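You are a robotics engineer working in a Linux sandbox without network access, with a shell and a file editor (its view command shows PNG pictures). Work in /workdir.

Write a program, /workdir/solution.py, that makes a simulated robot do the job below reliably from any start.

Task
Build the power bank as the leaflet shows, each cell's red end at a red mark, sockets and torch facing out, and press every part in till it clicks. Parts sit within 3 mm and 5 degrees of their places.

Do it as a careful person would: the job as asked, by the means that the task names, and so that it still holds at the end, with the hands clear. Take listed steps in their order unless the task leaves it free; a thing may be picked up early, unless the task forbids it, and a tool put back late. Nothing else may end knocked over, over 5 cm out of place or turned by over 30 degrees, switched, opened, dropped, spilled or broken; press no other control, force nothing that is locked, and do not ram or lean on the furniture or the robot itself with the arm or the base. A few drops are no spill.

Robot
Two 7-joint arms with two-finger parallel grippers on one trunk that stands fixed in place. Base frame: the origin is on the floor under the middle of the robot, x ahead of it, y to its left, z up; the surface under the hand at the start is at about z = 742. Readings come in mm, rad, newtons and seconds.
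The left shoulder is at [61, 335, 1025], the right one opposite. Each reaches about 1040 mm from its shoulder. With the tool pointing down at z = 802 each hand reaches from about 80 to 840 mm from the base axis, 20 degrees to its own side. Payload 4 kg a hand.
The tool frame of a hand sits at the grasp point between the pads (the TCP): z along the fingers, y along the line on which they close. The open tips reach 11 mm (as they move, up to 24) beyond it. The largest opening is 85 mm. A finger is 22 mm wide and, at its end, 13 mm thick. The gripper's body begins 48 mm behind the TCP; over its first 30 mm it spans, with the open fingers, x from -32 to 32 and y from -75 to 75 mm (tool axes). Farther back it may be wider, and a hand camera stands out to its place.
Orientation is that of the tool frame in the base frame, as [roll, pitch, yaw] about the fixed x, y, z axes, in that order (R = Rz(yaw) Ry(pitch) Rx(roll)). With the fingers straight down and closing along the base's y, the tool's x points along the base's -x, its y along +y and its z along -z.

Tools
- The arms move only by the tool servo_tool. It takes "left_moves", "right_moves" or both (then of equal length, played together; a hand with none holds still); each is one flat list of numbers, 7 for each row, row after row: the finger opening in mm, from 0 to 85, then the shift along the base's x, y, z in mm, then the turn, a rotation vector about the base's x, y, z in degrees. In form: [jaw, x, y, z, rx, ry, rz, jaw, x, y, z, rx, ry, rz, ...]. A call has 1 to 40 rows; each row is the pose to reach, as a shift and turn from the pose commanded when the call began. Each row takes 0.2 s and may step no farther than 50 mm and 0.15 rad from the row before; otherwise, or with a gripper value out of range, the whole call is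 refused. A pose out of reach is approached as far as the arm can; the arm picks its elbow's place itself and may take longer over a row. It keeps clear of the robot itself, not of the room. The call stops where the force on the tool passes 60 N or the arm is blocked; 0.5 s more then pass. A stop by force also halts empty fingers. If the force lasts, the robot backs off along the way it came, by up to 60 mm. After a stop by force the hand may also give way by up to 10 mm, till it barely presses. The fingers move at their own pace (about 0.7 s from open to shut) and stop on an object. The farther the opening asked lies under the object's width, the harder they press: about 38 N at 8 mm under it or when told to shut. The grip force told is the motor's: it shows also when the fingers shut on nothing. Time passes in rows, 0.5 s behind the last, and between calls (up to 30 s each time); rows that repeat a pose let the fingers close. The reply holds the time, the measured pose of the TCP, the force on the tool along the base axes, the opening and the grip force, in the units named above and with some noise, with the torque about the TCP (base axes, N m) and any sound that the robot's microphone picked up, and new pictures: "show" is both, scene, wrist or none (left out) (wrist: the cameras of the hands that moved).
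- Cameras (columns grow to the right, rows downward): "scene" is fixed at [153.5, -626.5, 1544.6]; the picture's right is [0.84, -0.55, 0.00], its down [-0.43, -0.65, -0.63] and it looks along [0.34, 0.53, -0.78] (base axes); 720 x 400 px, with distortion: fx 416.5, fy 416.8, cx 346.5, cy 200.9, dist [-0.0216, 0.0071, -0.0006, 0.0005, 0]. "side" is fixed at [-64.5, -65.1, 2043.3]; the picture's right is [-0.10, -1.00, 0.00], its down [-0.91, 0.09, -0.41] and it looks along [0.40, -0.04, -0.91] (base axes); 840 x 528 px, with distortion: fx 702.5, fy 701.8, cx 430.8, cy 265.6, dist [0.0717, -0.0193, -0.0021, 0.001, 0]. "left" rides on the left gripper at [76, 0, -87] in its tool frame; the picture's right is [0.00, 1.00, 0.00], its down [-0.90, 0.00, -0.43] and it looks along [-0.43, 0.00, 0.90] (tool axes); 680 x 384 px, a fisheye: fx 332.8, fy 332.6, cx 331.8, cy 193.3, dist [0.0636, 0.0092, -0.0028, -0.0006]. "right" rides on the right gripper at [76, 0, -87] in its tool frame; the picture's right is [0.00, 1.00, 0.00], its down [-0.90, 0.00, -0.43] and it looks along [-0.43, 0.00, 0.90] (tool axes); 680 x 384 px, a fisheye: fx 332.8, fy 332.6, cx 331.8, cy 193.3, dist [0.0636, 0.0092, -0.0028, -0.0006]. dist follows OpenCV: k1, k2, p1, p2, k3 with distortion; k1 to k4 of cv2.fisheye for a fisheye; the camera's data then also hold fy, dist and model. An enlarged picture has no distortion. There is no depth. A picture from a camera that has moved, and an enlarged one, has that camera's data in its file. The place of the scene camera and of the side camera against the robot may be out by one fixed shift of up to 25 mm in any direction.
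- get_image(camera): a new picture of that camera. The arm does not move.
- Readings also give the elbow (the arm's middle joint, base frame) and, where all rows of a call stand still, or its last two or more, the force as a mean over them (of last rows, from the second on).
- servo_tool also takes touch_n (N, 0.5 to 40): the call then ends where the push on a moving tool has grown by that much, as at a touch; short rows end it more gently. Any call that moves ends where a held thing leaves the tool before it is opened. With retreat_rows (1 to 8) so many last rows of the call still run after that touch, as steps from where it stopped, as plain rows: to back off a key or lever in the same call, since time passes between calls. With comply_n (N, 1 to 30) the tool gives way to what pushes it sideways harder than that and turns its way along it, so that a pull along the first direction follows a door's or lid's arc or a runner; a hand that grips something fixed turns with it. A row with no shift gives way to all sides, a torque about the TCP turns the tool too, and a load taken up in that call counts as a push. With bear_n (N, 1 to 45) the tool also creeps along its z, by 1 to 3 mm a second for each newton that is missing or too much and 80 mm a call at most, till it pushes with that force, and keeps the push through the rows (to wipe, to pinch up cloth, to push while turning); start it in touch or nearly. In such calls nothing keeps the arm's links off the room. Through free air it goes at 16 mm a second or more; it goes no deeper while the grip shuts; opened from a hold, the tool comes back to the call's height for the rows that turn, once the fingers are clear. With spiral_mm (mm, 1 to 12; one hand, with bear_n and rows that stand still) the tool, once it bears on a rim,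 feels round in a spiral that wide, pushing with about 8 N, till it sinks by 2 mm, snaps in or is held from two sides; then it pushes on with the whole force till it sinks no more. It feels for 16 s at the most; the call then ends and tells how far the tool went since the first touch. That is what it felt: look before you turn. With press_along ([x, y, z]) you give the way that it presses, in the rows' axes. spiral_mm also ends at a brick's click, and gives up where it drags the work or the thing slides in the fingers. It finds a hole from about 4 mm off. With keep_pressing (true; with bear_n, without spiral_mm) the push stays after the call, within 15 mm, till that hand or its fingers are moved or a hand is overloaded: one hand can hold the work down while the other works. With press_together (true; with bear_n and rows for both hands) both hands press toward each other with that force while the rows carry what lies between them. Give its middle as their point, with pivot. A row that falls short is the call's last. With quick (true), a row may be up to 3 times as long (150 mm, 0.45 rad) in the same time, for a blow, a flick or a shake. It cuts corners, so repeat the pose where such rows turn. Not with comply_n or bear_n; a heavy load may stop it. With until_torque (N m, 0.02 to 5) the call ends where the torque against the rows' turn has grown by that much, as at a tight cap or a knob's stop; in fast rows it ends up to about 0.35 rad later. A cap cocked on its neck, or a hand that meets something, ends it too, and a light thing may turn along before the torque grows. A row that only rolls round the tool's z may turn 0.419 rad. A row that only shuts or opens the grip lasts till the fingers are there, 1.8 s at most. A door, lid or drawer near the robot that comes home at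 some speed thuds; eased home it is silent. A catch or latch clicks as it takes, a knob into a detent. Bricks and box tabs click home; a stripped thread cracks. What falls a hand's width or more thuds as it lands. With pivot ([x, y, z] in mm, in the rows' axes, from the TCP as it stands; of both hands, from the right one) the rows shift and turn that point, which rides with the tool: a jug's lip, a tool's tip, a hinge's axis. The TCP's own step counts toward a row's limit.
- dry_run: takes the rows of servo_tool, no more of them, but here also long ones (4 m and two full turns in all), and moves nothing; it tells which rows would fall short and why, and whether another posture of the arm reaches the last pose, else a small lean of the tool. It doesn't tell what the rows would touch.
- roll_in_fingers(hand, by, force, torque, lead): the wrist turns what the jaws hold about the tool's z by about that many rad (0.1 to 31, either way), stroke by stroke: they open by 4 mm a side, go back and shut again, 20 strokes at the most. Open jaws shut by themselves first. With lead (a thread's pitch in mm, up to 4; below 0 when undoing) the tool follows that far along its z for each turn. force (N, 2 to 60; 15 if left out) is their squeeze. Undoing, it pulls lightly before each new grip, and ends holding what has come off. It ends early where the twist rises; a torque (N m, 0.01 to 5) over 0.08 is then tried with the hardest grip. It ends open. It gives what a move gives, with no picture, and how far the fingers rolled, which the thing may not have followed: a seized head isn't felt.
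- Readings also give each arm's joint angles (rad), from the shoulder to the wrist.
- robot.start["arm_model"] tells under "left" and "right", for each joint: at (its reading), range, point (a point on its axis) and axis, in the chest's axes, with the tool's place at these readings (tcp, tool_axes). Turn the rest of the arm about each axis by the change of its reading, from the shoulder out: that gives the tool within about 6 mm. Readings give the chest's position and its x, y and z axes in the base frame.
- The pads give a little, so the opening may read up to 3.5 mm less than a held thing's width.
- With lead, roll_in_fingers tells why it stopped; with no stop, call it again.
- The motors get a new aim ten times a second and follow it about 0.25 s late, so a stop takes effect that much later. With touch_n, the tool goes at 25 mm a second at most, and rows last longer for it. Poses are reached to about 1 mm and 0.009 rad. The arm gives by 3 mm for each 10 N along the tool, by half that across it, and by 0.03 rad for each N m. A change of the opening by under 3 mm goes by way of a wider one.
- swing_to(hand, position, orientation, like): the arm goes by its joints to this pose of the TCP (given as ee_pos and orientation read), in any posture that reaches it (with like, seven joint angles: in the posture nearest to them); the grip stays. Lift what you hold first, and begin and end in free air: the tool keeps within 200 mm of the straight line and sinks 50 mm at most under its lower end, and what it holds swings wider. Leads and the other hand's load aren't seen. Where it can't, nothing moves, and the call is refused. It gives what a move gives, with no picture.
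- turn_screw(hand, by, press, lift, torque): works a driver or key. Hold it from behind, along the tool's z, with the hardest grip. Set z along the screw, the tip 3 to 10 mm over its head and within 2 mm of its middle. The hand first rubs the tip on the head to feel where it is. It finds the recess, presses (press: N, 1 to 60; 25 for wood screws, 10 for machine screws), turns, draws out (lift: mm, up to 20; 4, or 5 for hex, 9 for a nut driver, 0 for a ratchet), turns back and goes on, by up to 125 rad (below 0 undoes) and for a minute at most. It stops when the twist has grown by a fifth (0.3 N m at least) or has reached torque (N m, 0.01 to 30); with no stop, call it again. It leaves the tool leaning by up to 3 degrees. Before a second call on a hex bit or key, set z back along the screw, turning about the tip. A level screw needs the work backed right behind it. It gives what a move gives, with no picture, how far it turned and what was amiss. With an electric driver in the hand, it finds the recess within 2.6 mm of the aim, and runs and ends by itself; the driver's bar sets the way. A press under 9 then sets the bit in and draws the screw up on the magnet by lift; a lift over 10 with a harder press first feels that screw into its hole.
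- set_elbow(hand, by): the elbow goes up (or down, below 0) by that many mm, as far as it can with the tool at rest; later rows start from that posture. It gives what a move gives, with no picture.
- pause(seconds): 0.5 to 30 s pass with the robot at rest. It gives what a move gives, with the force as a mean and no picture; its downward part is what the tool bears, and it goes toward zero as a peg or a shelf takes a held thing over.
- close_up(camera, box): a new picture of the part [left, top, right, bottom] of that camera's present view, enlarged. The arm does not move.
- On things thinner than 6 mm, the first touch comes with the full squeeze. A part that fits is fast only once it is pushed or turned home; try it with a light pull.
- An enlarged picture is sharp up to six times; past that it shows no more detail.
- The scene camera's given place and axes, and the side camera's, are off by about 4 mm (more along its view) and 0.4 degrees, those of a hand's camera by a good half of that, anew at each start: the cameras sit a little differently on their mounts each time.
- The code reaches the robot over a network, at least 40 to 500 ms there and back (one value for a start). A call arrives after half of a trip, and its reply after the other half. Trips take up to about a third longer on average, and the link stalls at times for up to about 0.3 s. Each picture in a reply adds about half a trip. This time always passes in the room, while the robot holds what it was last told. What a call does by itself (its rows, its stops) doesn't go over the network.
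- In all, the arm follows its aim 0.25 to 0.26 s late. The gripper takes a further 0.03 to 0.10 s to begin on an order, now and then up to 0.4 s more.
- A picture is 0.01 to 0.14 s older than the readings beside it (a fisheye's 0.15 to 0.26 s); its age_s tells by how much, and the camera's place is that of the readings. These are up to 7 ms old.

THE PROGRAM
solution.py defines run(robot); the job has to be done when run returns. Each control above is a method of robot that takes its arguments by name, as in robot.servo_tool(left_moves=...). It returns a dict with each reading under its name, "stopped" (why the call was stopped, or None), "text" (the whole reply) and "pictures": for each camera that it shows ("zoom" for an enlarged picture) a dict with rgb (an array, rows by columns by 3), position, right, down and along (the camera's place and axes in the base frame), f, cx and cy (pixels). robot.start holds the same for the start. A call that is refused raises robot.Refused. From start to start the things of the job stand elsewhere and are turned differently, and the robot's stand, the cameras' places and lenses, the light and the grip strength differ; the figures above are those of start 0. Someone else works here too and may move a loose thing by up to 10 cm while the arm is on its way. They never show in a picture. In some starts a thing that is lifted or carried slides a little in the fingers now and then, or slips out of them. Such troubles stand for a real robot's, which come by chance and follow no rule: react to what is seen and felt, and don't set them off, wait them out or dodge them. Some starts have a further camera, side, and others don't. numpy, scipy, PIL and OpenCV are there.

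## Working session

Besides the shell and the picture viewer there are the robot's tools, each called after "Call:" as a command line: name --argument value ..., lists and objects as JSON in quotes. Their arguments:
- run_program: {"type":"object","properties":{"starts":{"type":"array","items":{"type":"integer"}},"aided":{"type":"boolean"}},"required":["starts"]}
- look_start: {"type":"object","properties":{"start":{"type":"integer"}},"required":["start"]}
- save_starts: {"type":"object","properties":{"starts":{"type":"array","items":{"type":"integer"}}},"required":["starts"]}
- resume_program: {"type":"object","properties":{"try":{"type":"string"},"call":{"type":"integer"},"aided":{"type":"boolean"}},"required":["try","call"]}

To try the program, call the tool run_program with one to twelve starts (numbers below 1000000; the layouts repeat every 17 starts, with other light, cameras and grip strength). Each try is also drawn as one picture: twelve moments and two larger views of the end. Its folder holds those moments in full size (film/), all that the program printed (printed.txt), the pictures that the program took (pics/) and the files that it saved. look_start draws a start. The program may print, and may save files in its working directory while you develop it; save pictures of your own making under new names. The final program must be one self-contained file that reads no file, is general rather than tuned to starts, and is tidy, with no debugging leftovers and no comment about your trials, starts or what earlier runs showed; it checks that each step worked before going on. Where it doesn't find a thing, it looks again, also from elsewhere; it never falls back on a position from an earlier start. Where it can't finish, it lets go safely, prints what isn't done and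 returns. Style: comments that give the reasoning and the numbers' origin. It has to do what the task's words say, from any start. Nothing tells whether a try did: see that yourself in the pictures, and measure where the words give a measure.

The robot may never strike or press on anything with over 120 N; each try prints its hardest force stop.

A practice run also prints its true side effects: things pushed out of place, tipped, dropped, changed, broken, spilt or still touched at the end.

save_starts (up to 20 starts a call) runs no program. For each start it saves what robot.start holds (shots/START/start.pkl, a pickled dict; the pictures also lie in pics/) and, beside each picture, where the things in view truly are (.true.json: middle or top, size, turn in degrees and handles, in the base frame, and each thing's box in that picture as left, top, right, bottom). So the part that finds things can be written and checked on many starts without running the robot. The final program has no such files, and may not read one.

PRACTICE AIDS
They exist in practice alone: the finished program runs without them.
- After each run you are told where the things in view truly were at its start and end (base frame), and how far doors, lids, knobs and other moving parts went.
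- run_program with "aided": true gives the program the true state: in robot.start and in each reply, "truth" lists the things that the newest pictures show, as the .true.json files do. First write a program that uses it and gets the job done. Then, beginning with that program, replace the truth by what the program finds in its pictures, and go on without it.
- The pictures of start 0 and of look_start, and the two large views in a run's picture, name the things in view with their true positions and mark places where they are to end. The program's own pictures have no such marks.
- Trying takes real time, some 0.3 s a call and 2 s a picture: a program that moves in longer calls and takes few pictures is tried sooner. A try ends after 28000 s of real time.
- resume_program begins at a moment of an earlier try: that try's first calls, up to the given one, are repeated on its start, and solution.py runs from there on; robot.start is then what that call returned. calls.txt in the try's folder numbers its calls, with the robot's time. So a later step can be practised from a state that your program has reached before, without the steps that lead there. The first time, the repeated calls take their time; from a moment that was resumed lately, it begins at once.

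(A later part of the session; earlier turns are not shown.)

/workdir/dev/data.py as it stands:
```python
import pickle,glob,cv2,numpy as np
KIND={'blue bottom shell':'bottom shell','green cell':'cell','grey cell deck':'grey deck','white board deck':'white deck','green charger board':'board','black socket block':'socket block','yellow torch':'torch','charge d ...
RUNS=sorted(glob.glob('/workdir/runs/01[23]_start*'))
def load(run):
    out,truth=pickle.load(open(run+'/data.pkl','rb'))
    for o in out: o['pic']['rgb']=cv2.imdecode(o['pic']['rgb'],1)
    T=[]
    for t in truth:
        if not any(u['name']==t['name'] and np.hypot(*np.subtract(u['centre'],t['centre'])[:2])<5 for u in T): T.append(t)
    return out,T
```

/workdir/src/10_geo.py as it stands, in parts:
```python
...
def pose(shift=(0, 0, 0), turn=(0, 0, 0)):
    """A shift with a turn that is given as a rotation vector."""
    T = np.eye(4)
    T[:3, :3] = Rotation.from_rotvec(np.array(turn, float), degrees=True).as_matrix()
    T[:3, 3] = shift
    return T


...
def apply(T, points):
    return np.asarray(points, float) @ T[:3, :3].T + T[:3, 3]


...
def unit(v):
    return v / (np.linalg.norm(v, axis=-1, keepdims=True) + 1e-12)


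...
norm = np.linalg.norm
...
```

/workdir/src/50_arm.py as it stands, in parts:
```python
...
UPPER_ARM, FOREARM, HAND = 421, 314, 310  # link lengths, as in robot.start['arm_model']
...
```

Call:
run_program --starts '[263,264,265,270,271,272]'

```text
start 263: the program ran to its end; ended at 2273 s after 1215 calls; force stops 0; side effects: none; picture: runs/039_start263/film.png
truly, at the start (base frame, mm): blue bottom shell middle [260.0, 45.0, 751.0], turned -100.0 degrees; green cell middle [234.0, 424.0, 749.0], turned 72.0 degrees; green cell middle [312.0, 302.0, 755.0], turned 85.0 degrees; green cell middle [380.0, 421.0, 749.0], turned -7.0 degrees; green cell middle [546.0, 410.0, 750.0], turned 54.0 degrees; grey cell deck middle [396.0, 50.0, 756.0], turned -97.0 degrees; green cell middle [255.0, 217.0, 755.0], turned -95.0 degrees; green cell middle [304.0, 212.0, 755.0], turned -95.0 degrees; green cell middle [356.0, 240.0, 757.0], turned 122.0 degrees; green cell middle [536.0, 227.0, 751.0], turned -125.0 degrees; white board deck middle [520.0, 76.0, 751.0], turned -94.0 degrees; green charger board middle [264.0, -115.0, 747.0], turned -30.0 degrees; black socket block middle [276.0, -218.0, 747.0], turned -81.0 degrees; yellow torch middle [432.0, -73.0, 748.0], turned -120.0 degrees; charge display middle [385.0, -148.0, 747.0], turned 162.0 degrees; blue top shell middle [507.0, -146.0, 752.0], turned -91.0 degrees
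truly, at the end (base frame, mm): blue bottom shell middle [395.0, -283.0, 751.0], turned -12.0 degrees; green cell middle [432.0, -280.0, 776.0], turned -13.0 degrees; green cell middle [428.0, -301.0, 754.0], turned -12.0 degrees; green cell middle [432.0, -280.0, 754.0], turned -12.0 degrees; green cell middle [363.0, -265.0, 777.0], turned -12.0 degrees; grey cell deck middle [395.0, -283.0, 768.0], turned -12.0 degrees; green cell middle [428.0, -301.0, 776.0], turned -12.0 degrees; green cell middle [363.0, -265.0, 754.0], turned -11.0 degrees; green cell middle [358.0, -286.0, 754.0], turned -12.0 degrees; green cell middle [358.0, -286.0, 776.0], turned -12.0 degrees; white board deck middle [395.0, -283.0, 786.0], turned -12.0 degrees; green charger board middle [395.0, -283.0, 794.0], turned -12.0 degrees; black socket block middle [338.0, -271.0, 794.0], turned -12.0 degrees; yellow torch middle [454.0, -295.0, 795.0], turned -13.0 degrees; charge display middle [413.0, -287.0, 799.0], turned -12.0 degrees; blue top shell middle [395.0, -283.0, 799.0], turned -12.0 degrees
(shuffled)
Again, as the part slipped out of the fingers
Again, as the part slipped out of the fingers
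The power bank is built.

start 264: the program ran to its end; ended at 2658 s after 1413 calls; force stops 0; side effects: none; picture: runs/039_start264/film.png
truly, at the start (base frame, mm): blue bottom shell middle [356.0, -22.0, 751.0], turned -72.0 degrees; green cell middle [291.0, 313.0, 755.0], turned 94.0 degrees; green cell middle [344.0, 272.0, 757.0], turned 61.0 degrees; green cell middle [416.0, 284.0, 755.0], turned 93.0 degrees; green cell middle [591.0, 232.0, 751.0], turned 169.0 degrees; grey cell deck middle [554.0, -102.0, 756.0], turned -155.0 degrees; green cell middle [282.0, 107.0, 751.0], turned -166.0 degrees; green cell middle [371.0, 191.0, 755.0], turned -87.0 degrees; green cell middle [421.0, 194.0, 755.0], turned -87.0 degrees; green cell middle [438.0, 69.0, 751.0], turned 80.0 degrees; white board deck middle [586.0, 65.0, 751.0], turned -62.0 degrees; green charger board middle [346.0, -395.0, 745.0], turned -18.0 degrees; black socket block middle [563.0, -218.0, 747.0], turned -173.0 degrees; yellow torch middle [372.0, -215.0, 748.0], turned -5.0 degrees; charge display middle [457.0, -6.0, 747.0], turned 145.0 degrees; blue top shell middle [536.0, -335.0, 752.0], turned -150.0 degrees
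truly, at the end (base frame, mm): blue bottom shell middle [403.0, -281.0, 751.0], turned 37.0 degrees; green cell middle [424.0, -251.0, 776.0], turned 37.0 degrees; green cell middle [381.0, -311.0, 776.0], turned 37.0 degrees; green cell middle [367.0, -293.0, 776.0], turned 36.0 degrees; green cell middle [438.0, -268.0, 776.0], turned 37.0 degrees; grey cell deck middle [403.0, -281.0, 768.0], turned 37.0 degrees; green cell middle [381.0, -311.0, 754.0], turned 36.0 degrees; green cell middle [438.0, -268.0, 754.0], turned 36.0 degrees; green cell middle [424.0, -251.0, 754.0], turned 37.0 degrees; green cell middle [367.0, -293.0, 754.0], turned 37.0 degrees; white board deck middle [403.0, -281.0, 786.0], turned 37.0 degrees; green charger board middle [403.0, -281.0, 794.0], turned 37.0 degrees; black socket block middle [355.0, -316.0, 794.0], turned 37.0 degrees; yellow torch middle [451.0, -245.0, 795.0], turned 39.0 degrees; charge display middle [417.0, -270.0, 799.0], turned 37.0 degrees; blue top shell middle [403.0, -281.0, 799.0], turned 36.0 degrees
(shuffled)
Again, as the part slipped out of the fingers
Again, as the left arm was stopped on its way
Again, as the cell is not where it was
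Again, as the torch has not clicked in
Again, as the torch has not clicked in
The power bank is built.

start 265: the program ran to its end; ended at 1915 s after 1042 calls; force stops 0; side effects: none; picture: runs/039_start265/film.png
truly, at the start (base frame, mm): blue bottom shell middle [326.0, 0.0, 751.0], turned -94.0 degrees; green cell middle [228.0, 314.0, 751.0], turned 91.0 degrees; green cell middle [330.0, 260.0, 755.0], turned 90.0 degrees; green cell middle [402.0, 286.0, 755.0], turned 84.0 degrees; green cell middle [491.0, 230.0, 751.0], turned -39.0 degrees; grey cell deck middle [407.0, 3.0, 756.0], turned -89.0 degrees; green cell middle [241.0, 18.0, 751.0], turned -10.0 degrees; green cell middle [305.0, 96.0, 751.0], turned 155.0 degrees; green cell middle [380.0, 170.0, 755.0], turned -90.0 degrees; green cell middle [430.0, 170.0, 755.0], turned 90.0 degrees; white board deck middle [538.0, 49.0, 751.0], turned -91.0 degrees; green charger board middle [315.0, -257.0, 747.0], turned 138.0 degrees; black socket block middle [462.0, -392.0, 745.0], turned 125.0 degrees; yellow torch middle [299.0, -144.0, 748.0], turned 17.0 degrees; charge display middle [299.0, -342.0, 747.0], turned -137.0 degrees; blue top shell middle [512.0, -184.0, 752.0], turned -102.0 degrees
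truly, at the end (base frame, mm): blue bottom shell middle [319.0, 3.0, 751.0], turned -93.0 degrees; green cell middle [329.0, -33.0, 776.0], turned -92.0 degrees; green cell middle [329.0, -33.0, 754.0], turned -93.0 degrees; green cell middle [332.0, 38.0, 776.0], turned -94.0 degrees; green cell middle [310.0, 39.0, 776.0], turned -93.0 degrees; grey cell deck middle [319.0, 3.0, 768.0], turned -93.0 degrees; green cell middle [307.0, -32.0, 776.0], turned -93.0 degrees; green cell middle [332.0, 38.0, 754.0], turned -93.0 degrees; green cell middle [310.0, 39.0, 754.0], turned -94.0 degrees; green cell middle [307.0, -32.0, 754.0], turned -93.0 degrees; white board deck middle [319.0, 3.0, 786.0], turned -92.0 degrees; green charger board middle [319.0, 3.0, 794.0], turned -92.0 degrees; black socket block middle [322.0, 62.0, 794.0], turned -93.0 degrees; yellow torch middle [317.0, -57.0, 795.0], turned -93.0 degrees; charge display middle [319.0, -15.0, 799.0], turned -92.0 degrees; blue top shell middle [319.0, 3.0, 799.0], turned -92.0 degrees
(shuffled)
The power bank is built.

start 270: the program ran to its end; ended at 1836 s after 1017 calls; force stops 0; side effects: none; picture: runs/039_start270/film.png
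truly, at the start (base frame, mm): blue bottom shell middle [440.0, 8.0, 751.0], turned 91.0 degrees; green cell middle [304.0, 269.0, 756.0], turned -142.0 degrees; green cell middle [377.0, 277.0, 755.0], turned 95.0 degrees; green cell middle [426.0, 281.0, 755.0], turned 95.0 degrees; green cell middle [476.0, 286.0, 755.0], turned -85.0 degrees; grey cell deck middle [566.0, -37.0, 756.0], turned 0.0 degrees; green cell middle [296.0, 44.0, 751.0], turned -14.0 degrees; green cell middle [385.0, 187.0, 755.0], turned -85.0 degrees; green cell middle [434.0, 192.0, 755.0], turned -85.0 degrees; green cell middle [500.0, 139.0, 754.0], turned -79.0 degrees; white board deck middle [572.0, 108.0, 751.0], turned -101.0 degrees; green charger board middle [308.0, -130.0, 747.0], turned -120.0 degrees; black socket block middle [367.0, -41.0, 747.0], turned 102.0 degrees; yellow torch middle [475.0, -179.0, 748.0], turned 171.0 degrees; charge display middle [312.0, -226.0, 747.0], turned 158.0 degrees; blue top shell middle [439.0, -328.0, 752.0], turned -150.0 degrees
truly, at the end (base frame, mm): blue bottom shell middle [446.0, -68.0, 751.0], turned 108.0 degrees; green cell middle [424.0, -37.0, 776.0], turned 109.0 degrees; green cell middle [446.0, -105.0, 776.0], turned 108.0 degrees; green cell middle [467.0, -98.0, 776.0], turned 108.0 degrees; green cell middle [445.0, -31.0, 776.0], turned 108.0 degrees; grey cell deck middle [446.0, -68.0, 768.0], turned 108.0 degrees; green cell middle [446.0, -105.0, 754.0], turned 109.0 degrees; green cell middle [445.0, -31.0, 754.0], turned 108.0 degrees; green cell middle [424.0, -38.0, 754.0], turned 109.0 degrees; green cell middle [467.0, -98.0, 754.0], turned 108.0 degrees; white board deck middle [446.0, -68.0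, 786.0], turned 108.0 degrees; green charger board middle [446.0, -68.0, 794.0], turned 108.0 degrees; black socket block middle [464.0, -124.0, 794.0], turned 108.0 degrees; yellow torch middle [427.0, -11.0, 795.0], turned 108.0 degrees; charge display middle [440.0, -51.0, 799.0], turned 108.0 degrees; blue top shell middle [446.0, -68.0, 799.0], turned 108.0 degrees
(shuffled)
Again, as the part slipped out of the fingers
The power bank is built.

start 271: the program ran to its end; ended at 1575 s after 934 calls; force stops 0; side effects: pb cell7 on the floor; picture: runs/039_start271/film.png
truly, at the start (base frame, mm): blue bottom shell middle [482.0, -27.0, 751.0], turned 5.0 degrees; green cell middle [332.0, 207.0, 751.0], turned -102.0 degrees; green cell middle [430.0, 210.0, 755.0], turned 90.0 degrees; green cell middle [480.0, 210.0, 755.0], turned 90.0 degrees; green cell middle [572.0, 167.0, 754.0], turned 152.0 degrees; grey cell deck middle [625.0, -311.0, 756.0], turned 91.0 degrees; green cell middle [399.0, 83.0, 755.0], turned 179.0 degrees; green cell middle [468.0, 32.0, 751.0], turned -5.0 degrees; green cell middle [480.0, 120.0, 755.0], turned -90.0 degrees; green cell middle [564.0, 116.0, 755.0], turned -172.0 degrees; white board deck middle [613.0, -29.0, 751.0], turned -101.0 degrees; green charger board middle [354.0, -5.0, 747.0], turned 66.0 degrees; black socket block middle [386.0, -439.0, 745.0], turned -2.0 degrees; yellow torch middle [428.0, -316.0, 748.0], turned 110.0 degrees; charge display middle [456.0, -112.0, 747.0], turned 102.0 degrees; blue top shell middle [531.0, -319.0, 752.0], turned -99.0 degrees
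truly, at the end (base frame, mm): blue bottom shell middle [575.0, -186.0, 751.0], turned -9.0 degrees; green cell middle [542.0, -169.0, 754.0], turned -9.0 degrees; green cell middle [430.0, 210.0, 755.0], turned 90.0 degrees; green cell middle [480.0, 210.0, 755.0], turned 90.0 degrees; green cell middle [572.0, 167.0, 754.0], turned 152.0 degrees; grey cell deck middle [575.0, -186.0, 768.0], turned -9.0 degrees; green cell middle [609.0, -203.0, 754.0], turned -10.0 degrees; green cell middle [538.0, -191.0, 754.0], turned -10.0 degrees; green cell middle [242.0, -480.0, 9.0], turned 169.0 degrees; green cell middle [612.0, -181.0, 754.0], turned -9.0 degrees; white board deck middle [613.0, -29.0, 751.0], turned -101.0 degrees; green charger board middle [443.0, -174.0, 747.0], turned 45.0 degrees; black socket block middle [386.0, -439.0, 745.0], turned -2.0 degrees; yellow torch middle [642.0, 70.0, 748.0], turned 66.0 degrees; charge display middle [505.0, -92.0, 747.0], turned 117.0 degrees; blue top shell middle [559.0, -296.0, 752.0], turned 98.0 degrees
(shuffled)
Again, as the part slipped out of the fingers
Again, as the part slipped out of the fingers
Again, as the right arm did not reach its goal
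Again, as the right arm did not reach its goal
Again, as the right arm did not reach its goal
Again, as the right arm did not reach its goal
Again, as the right arm did not reach its goal
Again, as the right arm did not reach its goal
Again, as the right arm did not reach its goal
Again, as the right arm did not reach its goal
Again, as the right arm did not reach its goal
Again, as the right arm did not reach its goal
Again, as the right arm did not reach its goal
Again, as the right arm did not reach its goal
Stopped, as the cell could not be put in. Not put in: cell, cell, cell, cell, white deck, board, socket block, torch, display, top shell, button

start 272: the program ran to its end; ended at 2211 s after 1074 calls; force stops 0; side effects: none; picture: runs/039_start272/film.png
truly, at the start (base frame, mm): blue bottom shell middle [385.0, -175.0, 751.0], turned -150.0 degrees; green cell middle [398.0, 325.0, 749.0], turned -3.0 degrees; green cell middle [467.0, 191.0, 755.0], turned 77.0 degrees; green cell middle [522.0, 180.0, 758.0], turned 148.0 degrees; green cell middle [629.0, 131.0, 751.0], turned -113.0 degrees; grey cell deck middle [510.0, -110.0, 756.0], turned -90.0 degrees; green cell middle [365.0, 139.0, 757.0], turned -28.0 degrees; green cell middle [424.0, 111.0, 755.0], turned -103.0 degrees; green cell middle [473.0, 100.0, 755.0], turned -103.0 degrees; green cell middle [521.0, 89.0, 755.0], turned 77.0 degrees; white board deck middle [596.0, -121.0, 751.0], turned -89.0 degrees; green charger board middle [392.0, -451.0, 747.0], turned -134.0 degrees; black socket block middle [482.0, -447.0, 747.0], turned 51.0 degrees; yellow torch middle [503.0, -214.0, 748.0], turned -10.0 degrees; charge display middle [338.0, -269.0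, 747.0], turned -103.0 degrees; blue top shell middle [494.0, -336.0, 752.0], turned 158.0 degrees
truly, at the end (base frame, mm): blue bottom shell middle [411.0, -39.0, 751.0], turned -73.0 degrees; green cell middle [432.0, -70.0, 754.0], turned -73.0 degrees; green cell middle [432.0, -70.0, 776.0], turned -74.0 degrees; green cell middle [411.0, -76.0, 776.0], turned -73.0 degrees; green cell middle [390.0, -8.0, 776.0], turned -73.0 degrees; grey cell deck middle [411.0, -39.0, 768.0], turned -73.0 degrees; green cell middle [412.0, -2.0, 754.0], turned -73.0 degrees; green cell middle [411.0, -76.0, 754.0], turned -74.0 degrees; green cell middle [390.0, -8.0, 754.0], turned -74.0 degrees; green cell middle [412.0, -2.0, 776.0], turned -74.0 degrees; white board deck middle [411.0, -39.0, 786.0], turned -73.0 degrees; green charger board middle [411.0, -39.0, 794.0], turned -74.0 degrees; black socket block middle [394.0, 17.0, 794.0], turned -72.0 degrees; yellow torch middle [428.0, -97.0, 795.0], turned -73.0 degrees; charge display middle [416.0, -56.0, 799.0], turned -73.0 degrees; blue top shell middle [411.0, -39.0, 799.0], turned -73.0 degrees
(shuffled)
Again, as the display is not where it was
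The power bank is built.
```

```bash
cd /workdir; f=runs/039_start271/trace.txt; n=$(grep -n "TROUBLE" $f | sed -n 2p | cut -d: -f1); grep -n "TROUBLE\|PUT\|SHUFFLED" $f | head -20; sed -n "$((n-25)),$((n+75))p" $f | grep -v "   fit" | cut -c1-200
```

```text
130:[166 253] PUT bottom shell [ 570.71 -179.52  741.8 ] y-13.7 t0.0 gap 17
146:[181 286] PUT grey deck [ 416.84 -252.24  741.8 ] y-25.0 t0.0 gap 15
165:[200 337] PUT top shell [ 558.16 -294.78  741.8 ] y98.8 t0.0 gap 13
182:[218 374] PUT display [505.68 -91.04 741.8 ] y117.7 t0.0 gap 34
199:[233 406] PUT torch [641.61  69.64 741.8 ] y66.3 t0.0 gap 19
216:[250 449] PUT button [405.8   29.61 741.8 ] y63.7 t0.0 gap 17
233:[265 480] PUT board [ 443.32 -172.96  741.8 ] y44.4 t0.0 gap 17
250:[284 521] PUT cell [ 411.15 -121.52  741.8 ] y-96.8 t0.0 gap 18
267:[304 565] PUT cell [ 423.33 -320.59  741.8 ] y-58.5 t0.0 gap 12
272:[311 593] SHUFFLED
513:[586 1017] TROUBLE in go the part slipped out of the fingers
581:[661 1141] TROUBLE in go the part slipped out of the fingers
658:[719 1250] TROUBLE in go the right arm did not reach its goal
663:[725 1257] TROUBLE in go the right arm did not reach its goal
668:[731 1264] TROUBLE in go the right arm did not reach its goal
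681:[752 1296] TROUBLE in go the right arm did not reach its goal
694:[775 1330] TROUBLE in go the right arm did not reach its goal
706:[797 1363] TROUBLE in go the right arm did not reach its goal
718:[820 1397] TROUBLE in go the right arm did not reach its goal
730:[844 1432] TROUBLE in go the right arm did not reach its goal
[637 1106]    HEARD snap
[637 1106]    feel 15 touch tool-goal [ 1.89 -0.74 11.8 ] z 787.0 F [ 0.7 -0.7  1.4]
[638 1107]   left 0.2999999999999545
[642 1111] ===== grey deck (0, 0, 12) try 0 fast 4 4
[642 1111] pick
[642 1111]   plan right [  0. 180.   0.   6.   0.   0.   0.   0.] [ 416.58 -252.26  741.82] y-25.2 t0.6 ov 0.0 tool [ -1.   0. 142.]
[645 1115]   plan right [  0. 180.   0.   6.   0.   0.   0.   0.] [ 417.07 -251.64  741.65] y-25.0 t0.5 ov 0.0 tool [ -0.  -0. 142.]
[647 1120]    feel 5 free tool-goal [-2.37  1.83 -0.54] z 797.9 F [0.2 0.5 0.2]
[649 1122]    settle 1.2 n 2 [-0.57  0.23 -0.34] [ 0.13  0.47 -0.1 ]
[651 1124]    settle 1 n 0 [-0.14  0.35  0.15] [-0.27  0.41 -0.12]
[652 1127]    feel 4 free tool-goal [-0.11  0.66 -1.05] z 769.0 F [-0.4 -0.6  1.1]
[653 1128]    grip 0 50.9 F [0.8 0.2 2.6]
[654 1130] carry
[654 1130]    to [ 519.89 -252.36  806.65] y-11.1 t0.0 risk [0.8 0.8 0.8 0.7 0.7 0.7 0.8 0.9 1.  1. ]
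[660 1139]   seated [ 573.22 -183.9   781.63] y-11.1 t0.6 load [ 0.54 -0.08 28.02] y-0.1 t0.6
[660 1139] place
[660 1139]    to [ 573.22 -183.9   803.63] y-11.1 t0.6 risk [1. 1. 1. 1. 1. 1. 1. 1. 1. 1.]
[661 1141]    STOPPED stopped in row 8 (right hand): the held thing left the tool; the commanded pose is now the measured one
[661 1141] TROUBLE in go the part slipped out of the fingers
[661 1141] recover
[670 1154]   scan - [] + [('grey deck', '[ 526.96 -234.77  751.08] y-5.5 t15.6')]
[670 1154] ===== grey deck (0, 0, 12) try 1 fast 4 4
[670 1154] pick
[670 1154]   plan right [ 28.4 180.  -36.    6.   35.    0.    0.    1. ] [ 526.96 -234.77  751.08] y-5.5 t15.6 ov 1.3 tool [-17. -36. 140.]
[674 1164]   plan right [ 28.4 180.  -36.    6.   35.    0.    0.    1. ] [ 526.98 -234.63  751.31] y-5.6 t15.7 ov 1.1 tool [-17. -36. 140.]
[676 1173]    tidy 1 [ 88.  45.  59. 137.   3.  -1. -48.] [ 63.  33.  21. 136. -87. -27.  42.] [  80.  -28. 1316.]
[677 1176]    feel 5 free tool-goal [ 0.15 -0.68 -0.55] z 799.2 F [ 0.3 -0.9 -0.2]
[677 1176]    settle 1.2 n 0 [ 0.15 -0.68 -0.55] [-0.06  0.03 -0.39]
[679 1177]    settle 1 n 0 [-0.14 -0.23 -0.83] [-0.75  0.02 -0.39]
[680 1180]    feel 4 free tool-goal [-0.44 -0.15 -0.53] z 778.1 F [-0.3 -0.4 -0.3]
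[681 1181]    grip 0 51.3 F [-0.1 -0.9  0.2]
[682 1185] set_aside
[682 1185]    to [ 378.28 -256.36  803.55] y-65.7 t35.0 risk [1.  1.  1.  1.  0.9 0.9 0.8 0.7 0.7 0.6]
[684 1193]    feel 3 touch tool-goal [-0.08 -0.04  9.05] z 772.6 F [0.4 0.2 1.7]
[684 1193] let_go
[685 1194]    grip 58 58.6 F [0.1 0.1 0.1]
[686 1196] ===== grey deck (0, 0, 12) try 2 fast 4 4
[686 1196] pick
[686 1196]   plan right [  0. 180.   0.   6.   0.   0.   0.   0.] [ 397.65 -300.33  742.9 ] y-66.0 t0.4 ov 0.0 tool [ -0.   0. 108.]
[689 1200]   plan right [  0. 180.   0.   6.   0.   0.   0.   0.] [ 397.44 -300.76  741.9 ] y-66.5 t0.5 ov 0.0 tool [ -1.  -0. 107.]
[691 1205]    feel 5 free tool-goal [-0.06  0.43 -0.8 ] z 797.9 F [ 0.1 -1.1 -0.2]
[691 1205]    settle 1.2 n 0 [-0.06  0.43 -0.8 ] [ 0.45  0.27 -0.09]
[693 1206]    settle 1 n 0 [ 0.2   0.25 -0.27] [ 0.11  0.22 -0.15]
[694 1209]    feel 4 free tool-goal [ 0.69 -0.56 -1.17] z 768.9 F [-0.1 -0.4 -0.4]
[695 1211]    grip 0 51.3 F [ 0.9 -0.6  0.5]
[696 1212] carry
[696 1212]    to [ 520.1  -252.42  806.24] y-10.9 t0.0 risk [0.4 0.3 0.5 0.5 0.5 0.6 0.7 0.9 0.9 1. ]
[698 1220]    tidy 1 [ -15.   46.  -40.  100. -143.  -49.  127.] [  -3.   41.  -19.  100. -162.  -43.  144.] [ 346. -417. 1323.]
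[703 1224]   seated [ 575.53 -186.65  781.07] y-9.1 t0.7 load [-0.63 -0.07 27.48] y-0.1 t0.7
[703 1224] place
[703 1224]    to [ 575.53 -186.65  803.07] y-9.1 t0.7 risk [1. 1. 1. 1. 1. 1. 1. 1. 1. 1.]
[705 1230]    tidy 1 [  -1.   50.  -29.   84. -153.  -54.  135.] [   9.   47.  -10.   85. -172.  -50.  149.] [ 379. -344. 1299.]
[706 1231]    feel 5 free tool-goal [ 0.27 -0.35 -2.07] z 788.0 F [ 0.3 -1.   0. ]
[707 1232]    settle 0.7 n 1 [-0.33  0.15 -0.87] [ 0.38  0.43 -0.05]
[708 1233]    feel 3 free tool-goal [ 0.07 -0.35 -0.57] z 785.5 F [ 0.9  0.3 -0.9]
[708 1233]    settle 0.5 n 0 [ 0.07 -0.35 -0.57] [ 0.38  0.43 -0.05]
[709 1236]    HEARD snap
[709 1236]    feel 9 touch tool-goal [0.47 0.45 8.53] z 781.1 F [-1.2 -0.3  1.2]
[709 1236] let_go
[710 1238]    grip 58 58.3 F [ 0.1  0.  -1.1]
[711 1239] secure
[715 1243] ===== cell (-35.5, -11, 24.8) try 0 fast 5 5
[715 1243] pick
[715 1243]   plan right [  2.8 180.    0.    6.   -5.   -8.    0.    0. ] [573.14 168.59 740.14] y151.6 t3.3 ov 0.0 tool [  6.  -5. 287.]
```

```bash
cd /workdir; f=runs/039_start264/trace.txt; n=$(grep -n "===== torch" $f | head -1 | cut -d: -f1); m=$(grep -n "===== display" $f | head -1 | cut -d: -f1);  sed -n "${n},${m}p" $f | grep -v "   fit\|settle\|   to " | cut -c1-170 | head -120
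```

```text
[1008 1899] ===== torch (60, 0, 48) try 0 fast 12 12
[1008 1899] pick
[1008 1899]   plan right [ 13.8 270.    0.    6.  -16.    0.  -15.    0. ] [ 465.63 -290.21  741.23] y-111.4 t0.5 ov 0.0 tool [  9.  12. 145.]
[1011 1903]   plan right [ 13.8 270.    0.    6.  -16.    0.  -15.    0. ] [ 465.26 -290.01  740.87] y-111.6 t0.4 ov 0.0 tool [  9.  13. 144.]
[1013 1908]    feel 5 free tool-goal [ 0.15 -0.07  0.08] z 798.1 F [ 0.5  0.5 -0.6]
[1017 1913]    feel 4 free tool-goal [-0.47 -1.8   0.08] z 771.4 F [0.6 0.2 0.3]
[1018 1914]    grip 0 16.3 F [ 0.7 -0.9  1. ]
[1019 1917] carry
[1025 1930]   seated [ 439.66 -238.63  821.13] y126.8 t18.4 load [-0.55  0.3  33.31] y89.9 t18.4
[1025 1930] place
[1030 1937]   seated [ 438.28 -236.54  824.72] y127.1 t19.9 load [-0.73  0.34 37.5 ] y90.1 t19.9
[1031 1938]    feel 5 free tool-goal [ 0.22 -1.06  0.58] z 834.3 F [ 0.2  0.5 -0.6]
[1036 1945]    feel 2 free tool-goal [ 0.22 -0.26  0.38] z 827.1 F [ 0.1 -0.3 -0.3]
[1054 1966] let_go
[1055 1967]    grip 23 22.8 F [ 0.6  0.4 -0.1]
[1056 1968] secure
[1056 1968] press_home
[1058 1976]    feel 4 touch tool-goal [0.91 0.91 7.2 ] z 827.0 F [-0.8  0.1  1.6]
[1059 1978]    feel 5 touch tool-goal [1.21 0.81 7.6 ] z 826.9 F [ 0.3 -0.3  2. ]
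[1060 1980]    feel 6.5 touch tool-goal [1.01 0.31 8.55] z 827.1 F [ 0.7 -0.5  1.7]
[1061 1982]    feel 9 touch tool-goal [1.41 0.81 9.6 ] z 826.9 F [-0.1  0.   3.2]
[1062 1984]   left 1.1000000000000227
[1062 1984] press_home
[1065 1992]    feel 4 touch tool-goal [-0.69 -0.49  7.1 ] z 826.9 F [-1.1 -0.1  1.4]
[1066 1993]    feel 5 touch tool-goal [-0.19  0.01  7.6 ] z 826.9 F [0.1 0.1 2.2]
[1067 1995]    feel 6.5 touch tool-goal [ 0.11 -0.39  8.35] z 826.9 F [-0.3 -0.5  1.9]
[1068 1997]    feel 9 touch tool-goal [ 0.11 -0.39  9.6 ] z 826.9 F [-0.1  0.7  2.4]
[1069 1998]   left 1.1000000000000227
[1069 1998] press_home
[1072 2006]    feel 4 touch tool-goal [ 0.81 -0.49  7.  ] z 826.8 F [-1.5 -0.5  0.8]
[1073 2008]    feel 5 touch tool-goal [ 0.31 -0.19  7.5 ] z 826.8 F [-0.1 -0.5  1. ]
[1074 2010]    feel 6.5 touch tool-goal [0.21 0.31 8.15] z 826.7 F [0.  0.1 1.8]
[1075 2012]    feel 9 touch tool-goal [0.51 0.21 9.3 ] z 826.6 F [ 0.5 -0.3  2.5]
[1076 2014]   left 0.8000000000000682
[1076 2014] TROUBLE in secure the torch has not clicked in
[1076 2014] recover
[1084 2022]   scan - [] + []
[1084 2022] ===== torch (60, 0, 48) try 1 fast 12 12
[1084 2022] secure
[1084 2022] press_home
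[1089 2033]    feel 4 touch tool-goal [-0.4  -0.63  7.2 ] z 827.0 F [ 0.8 -0.7  1.1]
[1090 2034]    feel 5 touch tool-goal [-0.2  -0.63  7.7 ] z 827.0 F [ 0.6 -0.4  0.7]
[1091 2036]    feel 6.5 touch tool-goal [-0.    0.07  8.15] z 826.7 F [-0.3 -1.1  2.8]
[1092 2038]    HEARD pop
[1092 2038]    feel 9 touch tool-goal [ 0.5  -0.03  9.2 ] z 826.5 F [-1.1 -0.7  2.3]
[1093 2040]   left 0.7000000000000455
[1093 2040] reseat
[1098 2053]    feel 4 free tool-goal [ 0.14 -0.74 -1.3 ] z 781.2 F [ 0.1 -0.7  0.1]
[1100 2056]    HEARD snap
[1100 2056]    grip 0 51.3 F [-0.9 -0.1 -0.4]
[1101 2058]    grip 63 63.6 F [ 0.1  0.5 -1. ]
[1102 2059] reseat
[1108 2068]    feel 4 free tool-goal [ 0.06  0.41 -1.03] z 799.5 F [-0.3 -0.2  0. ]
[1113 2075]    grip 0 51.0 F [ 0.5 -0.6  0.3]
[1114 2076]    go right [ 0.36  0.61 -1.53] [ 10.  27.   2. 124.  -1.  28.  30.] F [-0.9  0.4 -5.8]
[1115 2078]    feel 3 free tool-goal [-0.64 -0.49 -0.63] z 804.9 F [-0.1  0.5 -5.4]
[1119 2085]    feel 9 touch tool-goal [ 0.16 -0.39  8.37] z 800.4 F [ 0.3  1.1 -4.9]
[1120 2087]    feel 15 touch tool-goal [ 0.36  0.41 11.17] z 800.2 F [ 0.6 -0.5 -2.8]
[1121 2090]    feel 22 touch tool-goal [ 0.66  0.01 14.77] z 800.3 F [-1.   0.7 -2.1]
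[1122 2092]    grip 63 63.8 F [-0.5  0.   0.4]
[1123 2093] press_home
[1126 2105]    feel 4 touch tool-goal [0.25 0.49 7.2 ] z 827.0 F [ 0.1 -0.1  1.3]
[1127 2106]    feel 5 touch tool-goal [0.45 0.49 7.6 ] z 826.9 F [-0.5 -0.6  2.4]
[1128 2108]    feel 6.5 touch tool-goal [0.45 0.29 8.25] z 826.8 F [ 0.2 -0.3  2.7]
[1129 2110]    HEARD pop
[1129 2110]    feel 9 touch tool-goal [0.65 0.49 9.4 ] z 826.7 F [-0.1  0.   1.9]
[1130 2112]   left 0.900000000000091
[1130 2112] press_home
[1131 2114]    go right [-0.13 -2.77 -3.  ] [ 20.  20.  24. 132. -16.  30. -37.] F [ 0.4 -0.3 -0.6]
[1133 2121]    feel 4 touch tool-goal [-1.33 -0.07  4.7 ] z 823.5 F [-0.1  0.2  0.9]
[1134 2122]    feel 5 touch tool-goal [-1.13 -0.17  5.2 ] z 823.5 F [0.3 0.3 0.5]
[1135 2124]    feel 6.5 touch tool-goal [-0.63 -1.07  5.85] z 823.4 F [ 0.1 -0.3  1.6]
[1136 2126]    feel 9 touch tool-goal [-0.43 -0.97  7.1 ] z 823.4 F [ 0.7 -0.3  0.8]
[1137 2127]   left -1.3999999999999773
[1137 2127] press_home
[1139 2138]    feel 7 touch tool-goal [ 0.24 -0.66  6.3 ] z 823.6 F [-0.1  1.   1.2]
[1140 2140]    feel 11 touch tool-goal [0.34 0.04 8.4 ] z 823.7 F [0.3 0.5 1.3]
[1141 2143]    feel 16 touch tool-goal [ 1.44  0.34 10.5 ] z 823.3 F [-0.6 -0.2  2.8]
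[1142 2144]   left -1.5
[1142 2144] press_home
[1145 2156]    feel 4 touch tool-goal [ 0.35 -0.61  7.2 ] z 827.0 F [ 0.1 -0.2  0.9]
[1146 2158]    feel 5 touch tool-goal [ 0.05 -0.31  7.7 ] z 827.0 F [ 0.  -0.1  1.6]
[1147 2160]    feel 6.5 touch tool-goal [0.15 0.19 8.25] z 826.8 F [-0.3 -0.1  1.6]
[1148 2162]    feel 9 touch tool-goal [0.05 0.49 9.3 ] z 826.6 F [-0.4 -0.2  3.2]
[1149 2163]   left 0.8000000000000682
[1149 2163] reseat
[1154 2177]    feel 4 free tool-goal [-0.56  0.99 -0.3 ] z 782.2 F [0.3 0.  0.2]
[1157 2181]    HEARD snap
[1157 2181]    grip 0 51.2 F [0.5 0.9 0.1]
[1158 2182]    grip 63 62.9 F [0.2 0.6 0.5]
[1159 2184] reseat
[1165 2193]    feel 4 free tool-goal [-0.6   0.16 -0.03] z 800.5 F [ 1.  -0.2  0.4]
[1168 2197]    grip 0 51.2 F [-0.2  0.4 -0.6]
[1170 2200]    feel 3 free tool-goal [-0.8  -1.24 -0.33] z 805.2 F [ 0.2  0.3 -4.7]
[1179 2213]    feel 9 touch tool-goal [-0.3   0.36  8.17] z 800.2 F [-0.1 -0.1 -4.9]
[1180 2215]    feel 15 touch tool-goal [-0.2  -0.14 11.07] z 800.1 F [-0.4  0.5 -2.3]
[1181 2218]    feel 22 touch tool-goal [-0.1  -0.24 14.47] z 800.0 F [-1.2 -0.4 -2.2]
[1182 2220]    grip 63 63.5 F [-0.3  0.1 -0.3]
[1183 2221] press_home
[1185 2232]    feel 4 touch tool-goal [-0.19  0.55  7.1 ] z 826.9 F [ 0.  -0.5  0.8]
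[1186 2233]    feel 5 touch tool-goal [0.11 0.65 7.5 ] z 826.8 F [ 0.3 -0.5  1.2]
[1187 2235]    feel 6.5 touch tool-goal [0.91 0.75 8.15] z 826.7 F [ 0.  -0.3  2.4]
[1188 2237]    feel 9 touch tool-goal [0.61 0.25 9.4 ] z 826.7 F [0.4 0.7 3.1]
[1189 2239]   left 0.900000000000091
[1189 2239] press_home
[1192 2248]    feel 4 touch tool-goal [-0.    0.06  4.9 ] z 823.7 F [0.2 0.6 0.7]
[1193 2249]    feel 5 touch tool-goal [-0.5  -0.24  5.4 ] z 823.7 F [-0.8 -0.2 -0.3]
[1194 2251]    feel 6.5 touch tool-goal [-0.4  -0.34  6.15] z 823.7 F [-0.6 -0.9  1.4]
[1195 2253]    feel 9 touch tool-goal [-0.    0.06  7.4 ] z 823.7 F [-0.9 -0.2  1.4]
[1196 2254]   left -1.099999999999909
[1196 2254] press_home
[1198 2265]    feel 7 touch tool-goal [-0.2   0.16  6.4 ] z 823.7 F [-0.3 -1.   0.6]
[1199 2268]    feel 11 touch tool-goal [0.5  0.66 8.4 ] z 823.7 F [-0.5  0.3  2.9]
[1200 2270]    feel 16 touch tool-goal [ 0.6   0.36 10.9 ] z 823.7 F [0.  0.6 0.8]
[1201 2271]   left -1.099999999999909
[1201 2271] press_home
[1203 2279]    tidy 1 [ -7.  32. -27. 112.  21.  41.  94.] [ -1.  30. -18. 112.  14.  40. 101.] [ 273. -362. 1383.]
[1205 2284]    feel 4 touch tool-goal [0.21 1.05 7.2 ] z 827.0 F [-0.7 -0.2  0.8]
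[1206 2286]    feel 5 touch tool-goal [0.51 1.25 7.6 ] z 826.9 F [ 0.3 -0.2  1.5]
[1207 2288]    feel 6.5 touch tool-goal [0.11 0.95 8.25] z 826.8 F [-0.1 -0.5  3.7]
```

```bash
cd /workdir; f=runs/039_start271/trace.txt; sed -n "495,530p" $f | grep -v "   fit\|settle" | cut -c1-200; sed -n "655,682p" $f | cut -c1-200
```

```text
[570 991]   left 0.39999999999997726
[574 995] ===== cell (35.5, 11, 2.7) try 0 fast 3 3
[574 995] pick
[574 995]   plan right [  1.5 180.    8.1   6.    0.    0.    0.    0. ] [ 423.48 -322.06  739.4 ] y-58.4 t1.0 ov 0.2 tool [ -1.  -1. 120.]
[577 1000]   plan right [  1.5 180.    8.1   6.    0.    0.    0.    0. ] [ 424.   -321.92  740.07] y-58.4 t1.6 ov 0.2 tool [ -1.  -1. 120.]
[579 1004]    feel 5 free tool-goal [-0.62 -0.02 -0.77] z 796.6 F [0.2 0.3 1.2]
[583 1009]    feel 4 free tool-goal [-0.58  0.31 -0.8 ] z 769.5 F [ 0.1 -0.6 -0.3]
[584 1011]    grip 0 18.1 F [-0.4 -0.5  0.4]
[585 1012] carry
[585 1012]    to [ 521.92 -236.38  806.84] y-11.0 t0.0 risk [0.4 0.8 1.  1.  1.  1.  1.  1.  0.9 1. ]
[586 1017]    STOPPED stopped in row 20 (right hand): the held thing left the tool; the commanded pose is now the measured one
[586 1017] TROUBLE in go the part slipped out of the fingers
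[586 1017] recover
[587 1018]    HEARD thud, thud
[594 1025]   scan - [] + []
[599 1031]   scan - [] + []
[602 1043]    tidy 1 [ -2.  37. -29.  80.  19.  67.  75.] [  1.  36. -24.  80.  16.  66.  78.] [ 311. -344. 1363.]
[606 1045]   scan - [] + []
[606 1045] ===== cell (35.5, 11, 2.7) try 1 fast 3 3
[606 1045] pick
[606 1045]   plan right [  1.5 180.    0.    6.   -5.    0.    0.    0. ] [563.29 119.43 739.1 ] y-170.4 t7.9 ov 0.0 tool [ -0.   3. 329.]
[608 1052]    tidy 1 [ 32.  65. -37.  39.  33.  82. 137.] [ 36.  63. -19.  39.  17.  80. 143.] [ 385. -137. 1205.]
[611 1055]   plan right [  1.5 180.    0.    6.   -5.    0.    0.    0. ] [563.11 116.12 744.03] y-171.6 t7.8 ov 0.0 tool [ -0.   3. 328.]
[613 1059]    feel 5 free tool-goal [-0.13 -0.61 -0.79] z 801.0 F [ 0.6 -0.5  0. ]
[715 1243] pick
[715 1243]   plan right [  2.8 180.    0.    6.   -5.   -8.    0.    0. ] [573.14 168.59 740.14] y151.6 t3.3 ov 0.0 tool [  6.  -5. 287.]
[719 1250]    tidy 3 [   4.   83. -103.   69.  -92. -104.  175.] [   4.   83. -103.   69.  -92. -104.  175.] [ 477. -315. 1085.]
[719 1250] TROUBLE in go the right arm did not reach its goal
[719 1250] recover
[720 1252]    go right [ 0.55 -1.12 -5.6 ] [   5.   83. -108.   68.  -90. -108.  175.] F [ 0.2 -0.2  0.9]
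[721 1253]    go right [ 0.55 -1.02 -5.7 ] [   5.   83. -108.   68.  -90. -108.  175.] F [ 0.4 -0.5 -0.4]
[725 1257]    tidy 3 [   5.   82. -108.   67.  -91. -109.  175.] [   5.   82. -108.   67.  -91. -109.  175.] [ 477. -310. 1088.]
[725 1257] TROUBLE in go the right arm did not reach its goal
[725 1257] recover
[726 1258]    go right [-2.66  0.36 -1.3 ] [   8.   85. -118.   66.  -83. -118.  175.] F [0.1 0.2 1. ]
[727 1260]    go right [-2.66  0.36 -1.3 ] [   8.   85. -118.   66.  -83. -118.  175.] F [-1.5  0.2  0.1]
[731 1264]    tidy 3 [   8.   85. -118.   66.  -83. -118.  175.] [   5.   80. -108.   66.  -92. -110.  175.] [ 477. -287. 1070.]
[731 1264] TROUBLE in go the right arm did not reach its goal
[731 1264] recover
[732 1265]    go right [-1.73 -0.39  0.9 ] [   8.   82. -117.   64.  -85. -118.  175.] F [-0.3  0.3  0. ]
[733 1267]    go right [-1.73 -0.39  0.9 ] [   8.   82. -117.   64.  -85. -118.  175.] F [ 0.3 -0.7 -1. ]
[734 1268]    go right [-1.8 -0.8  2.9] [   8.   82. -117.   65.  -85. -117.  175.] F [ 1.  -0.7 -0.3]
[737 1270]    tidy 3 [   8.   82. -117.   65.  -85. -117.  175.] [   7.   80. -113.   65.  -89. -114.  175.] [ 475. -288. 1089.]
[739 1271]    fit stack m0.80 e0.93 [ 575.63 -184.71  741.5 ] y-9.3 t0.0 d [-0.19  1.42 -0.1 ] [-0.01  0.   -0.11] pic [739]
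[741 1273]   scan - [] + []
[742 1280]    go right [-2.32 -0.22  2.5 ] [ -10.   64.  -86.   73. -116.  -94.   48.] F [ 0.1 -0.1 -0.4]
[744 1284]    tidy 2 [ -10.   64.  -86.   73. -116.  -94.   48.] [  13.   38.  -15.   74. -170.  -69.   82.] [ 425. -409. 1218.]
[746 1285]    fit stack m0.94 e1.00 [ 575.45 -186.54  741.81] y-9.2 t0.0 d [ 0.12 -1.83  0.21] [0.  0.  0.1] pic [746]
[748 1287]   scan - [] + []
[752 1296]    tidy 3 [ -10.   82. -117.   76.  -92. -117.  175.] [ -10.   82. -117.   76.  -92. -117.  175.] [ 467. -418. 1090.]
[752 1296] TROUBLE in go the right arm did not reach its goal
[752 1296] recover
```

View /workdir/runs/039_start271/film.png

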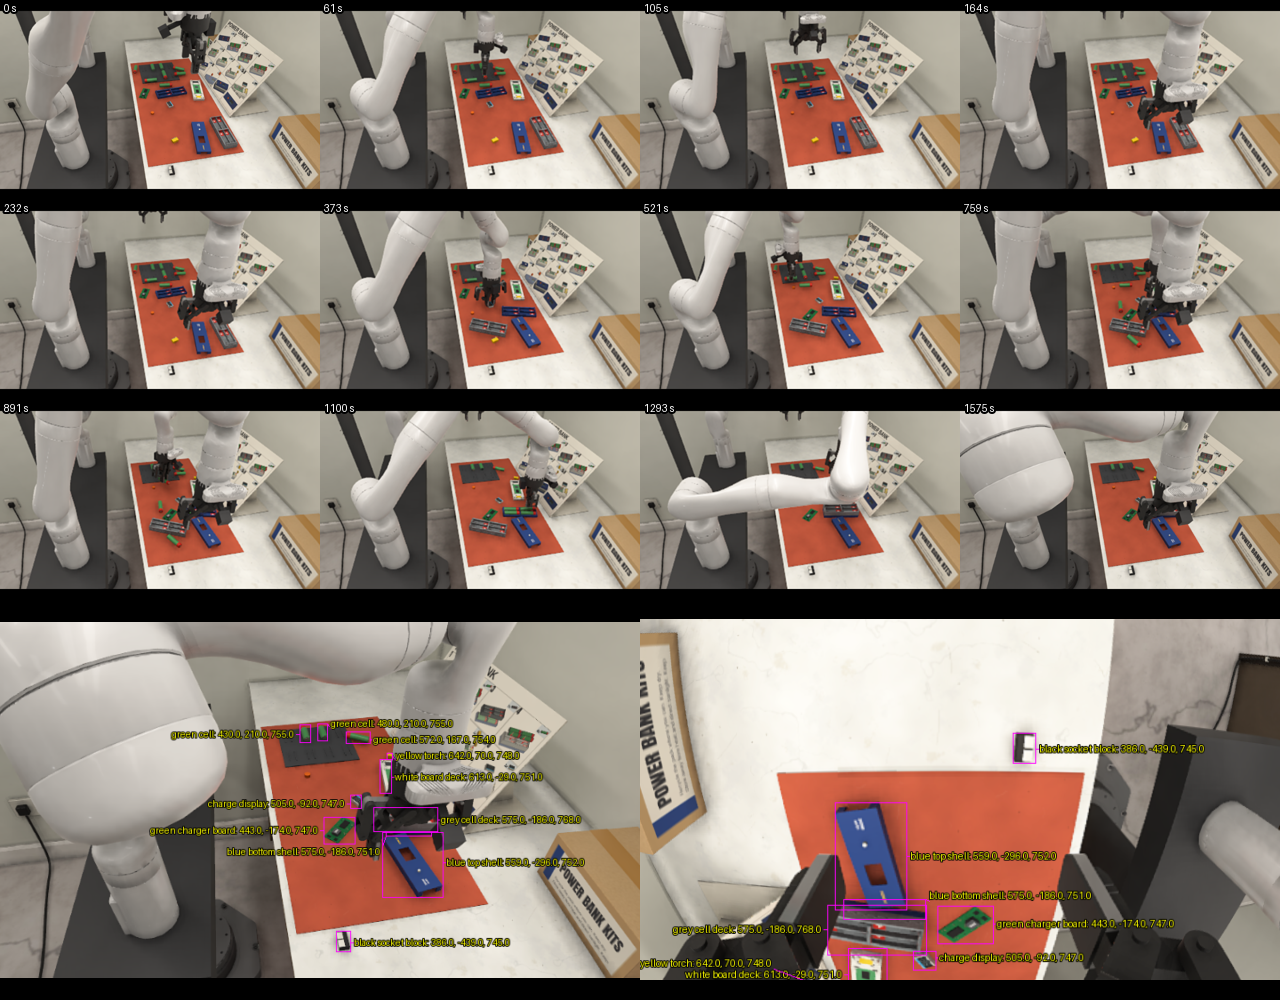

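```bash
cd /workdir; cat > dev/flips.py <<'E'
import sys; sys.path[:0]=['/workdir/dev']
from lib import *
import pickle
def bend(T,sh):
    wrist=apply(T,(0,0,-HAND))-sh; span=norm(wrist)
    opp=np.clip((UPPER_ARM**2+span**2-FOREARM**2)/(2*UPPER_ARM*span),-1,1); slope=np.arcsin(wrist[2]/span)+np.arccos(opp)
    out=unit(wrist*(1,1,0))
    return np.degrees(np.arctan2(wrist@out-UPPER_ARM*np.cos(slope),UPPER_ARM*np.sin(slope)-wrist[2])-np.arctan2(T[:3,2]@out,-T[2,2]))
for run in sorted(glob.glob('/workdir/runs/0[23]*_start*')):
    if int(run.split('/')[-1][:3])<26 or not os.path.exists(run+'/log.pkl'): continue
    log=pickle.load(open(run+'/log.pkl','rb'))[0]; res=[]
    for side,s in (('right',-1),('left',1)):
        q=np.degrees([r[side+'_joint angles'] for n,k,r in log[12:] if side+'_joint angles' in r])
        Ts=[pose(r[side+'_ee_pos'],Rotation.from_euler('xyz',r[side+'_orientation']).as_rotvec(degrees=True)) for n,k,r in log[12:] if side+'_joint angles' in r]
        if not len(q): continue
        i=q[:,5].argmin(); b=np.array([bend(T,np.array([61,335*s,1025])) for T in Ts[::2]])
        if q[:,5].min()<9 or q[:,1].min()<3 or b.min()<5: res.append(f'{side} q6min {q[:,5].min():.0f} n{(q[:,5]<0).sum()} q2min {q[:,1].min():.0f} bend there {bend(Ts[i],np.array([61,335*s,1025])):.0f} bendmin {b.min():.0f}')
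    if res: print(run[-12:],res)
E
python3 dev/flips.py
```

```text
026_start192 ['left q6min 5 n0 q2min 11 bend there 5 bendmin 5']
026_start194 ['right q6min 8 n0 q2min 11 bend there 7 bendmin 7']
027_start198 ['left q6min 0 n0 q2min 10 bend there -0 bendmin -0']
027_start201 ['left q6min 3 n0 q2min 11 bend there 3 bendmin 3']
027_start204 ['left q6min 5 n0 q2min 12 bend there 5 bendmin 5']
027_start205 ['left q6min 6 n0 q2min 11 bend there 5 bendmin 6']
028_start215 ['left q6min 0 n0 q2min 10 bend there 0 bendmin 0']
029_start218 ['left q6min 3 n0 q2min 10 bend there 3 bendmin 3']
029_start221 ['left q6min 5 n0 q2min 16 bend there 4 bendmin 4']
029_start222 ['left q6min 7 n0 q2min 11 bend there 6 bendmin 7']
029_start226 ['left q6min 9 n0 q2min 10 bend there 8 bendmin 8']
029_start231 ['right q6min 7 n0 q2min 10 bend there 7 bendmin 7']
030_start222 ['left q6min 6 n0 q2min 11 bend there 6 bendmin 6']
031_start229 ['left q6min 3 n0 q2min 11 bend there 3 bendmin 4']
031_start232 ['left q6min 1 n0 q2min 10 bend there 0 bendmin 0']
031_start235 ['left q6min 4 n0 q2min 10 bend there 4 bendmin 4']
032_start238 ['left q6min 5 n0 q2min 15 bend there 5 bendmin 5']
032_start239 ['left q6min 5 n0 q2min 11 bend there 6 bendmin 5']
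032_start243 ['left q6min 4 n0 q2min 10 bend there 4 bendmin 4']
032_start245 ['right q6min 9 n0 q2min 12 bend there 8 bendmin 8']
033_start249 ['left q6min 2 n0 q2min 10 bend there 2 bendmin 2']
033_start252 ['left q6min 6 n0 q2min 10 bend there 6 bendmin 6']
033_start255 ['left q6min 6 n0 q2min 16 bend there 6 bendmin 6']
033_start256 ['left q6min 6 n0 q2min 11 bend there 6 bendmin 6']
034_start260 ['left q6min 7 n0 q2min 10 bend there 6 bendmin 6']
034_start261 ['right q6min 9 n0 q2min 15 bend there 9 bendmin 9']
035_start262 ['right q6min 9 n0 q2min 12 bend there 8 bendmin 7']
035_start265 ['right q6min 9 n0 q2min 5 bend there 8 bendmin 8']
035_start266 ['left q6min -1 n2 q2min 13 bend there -2 bendmin -2']
035_start269 ['left q6min 5 n0 q2min 10 bend there 5 bendmin 5']
036_start265 ['right q6min 8 n0 q2min 15 bend there 8 bendmin 7']
037_start262 ['right q6min 5 n0 q2min 11 bend there 3 bendmin 3']
037_start265 ['right q6min 5 n0 q2min 9 bend there 4 bendmin 4']
039_start263 ['right q6min 1 n0 q2min 11 bend there 1 bendmin 1']
039_start265 ['right q6min 9 n0 q2min 13 bend there 8 bendmin 8']
039_start271 ['right q6min -118 n220 q2min 16 bend there 69 bendmin -17']
039_start272 ['right q6min 8 n0 q2min 15 bend there 8 bendmin 8', 'left q6min 6 n0 q2min 16 bend there 6 bendmin 6']
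```

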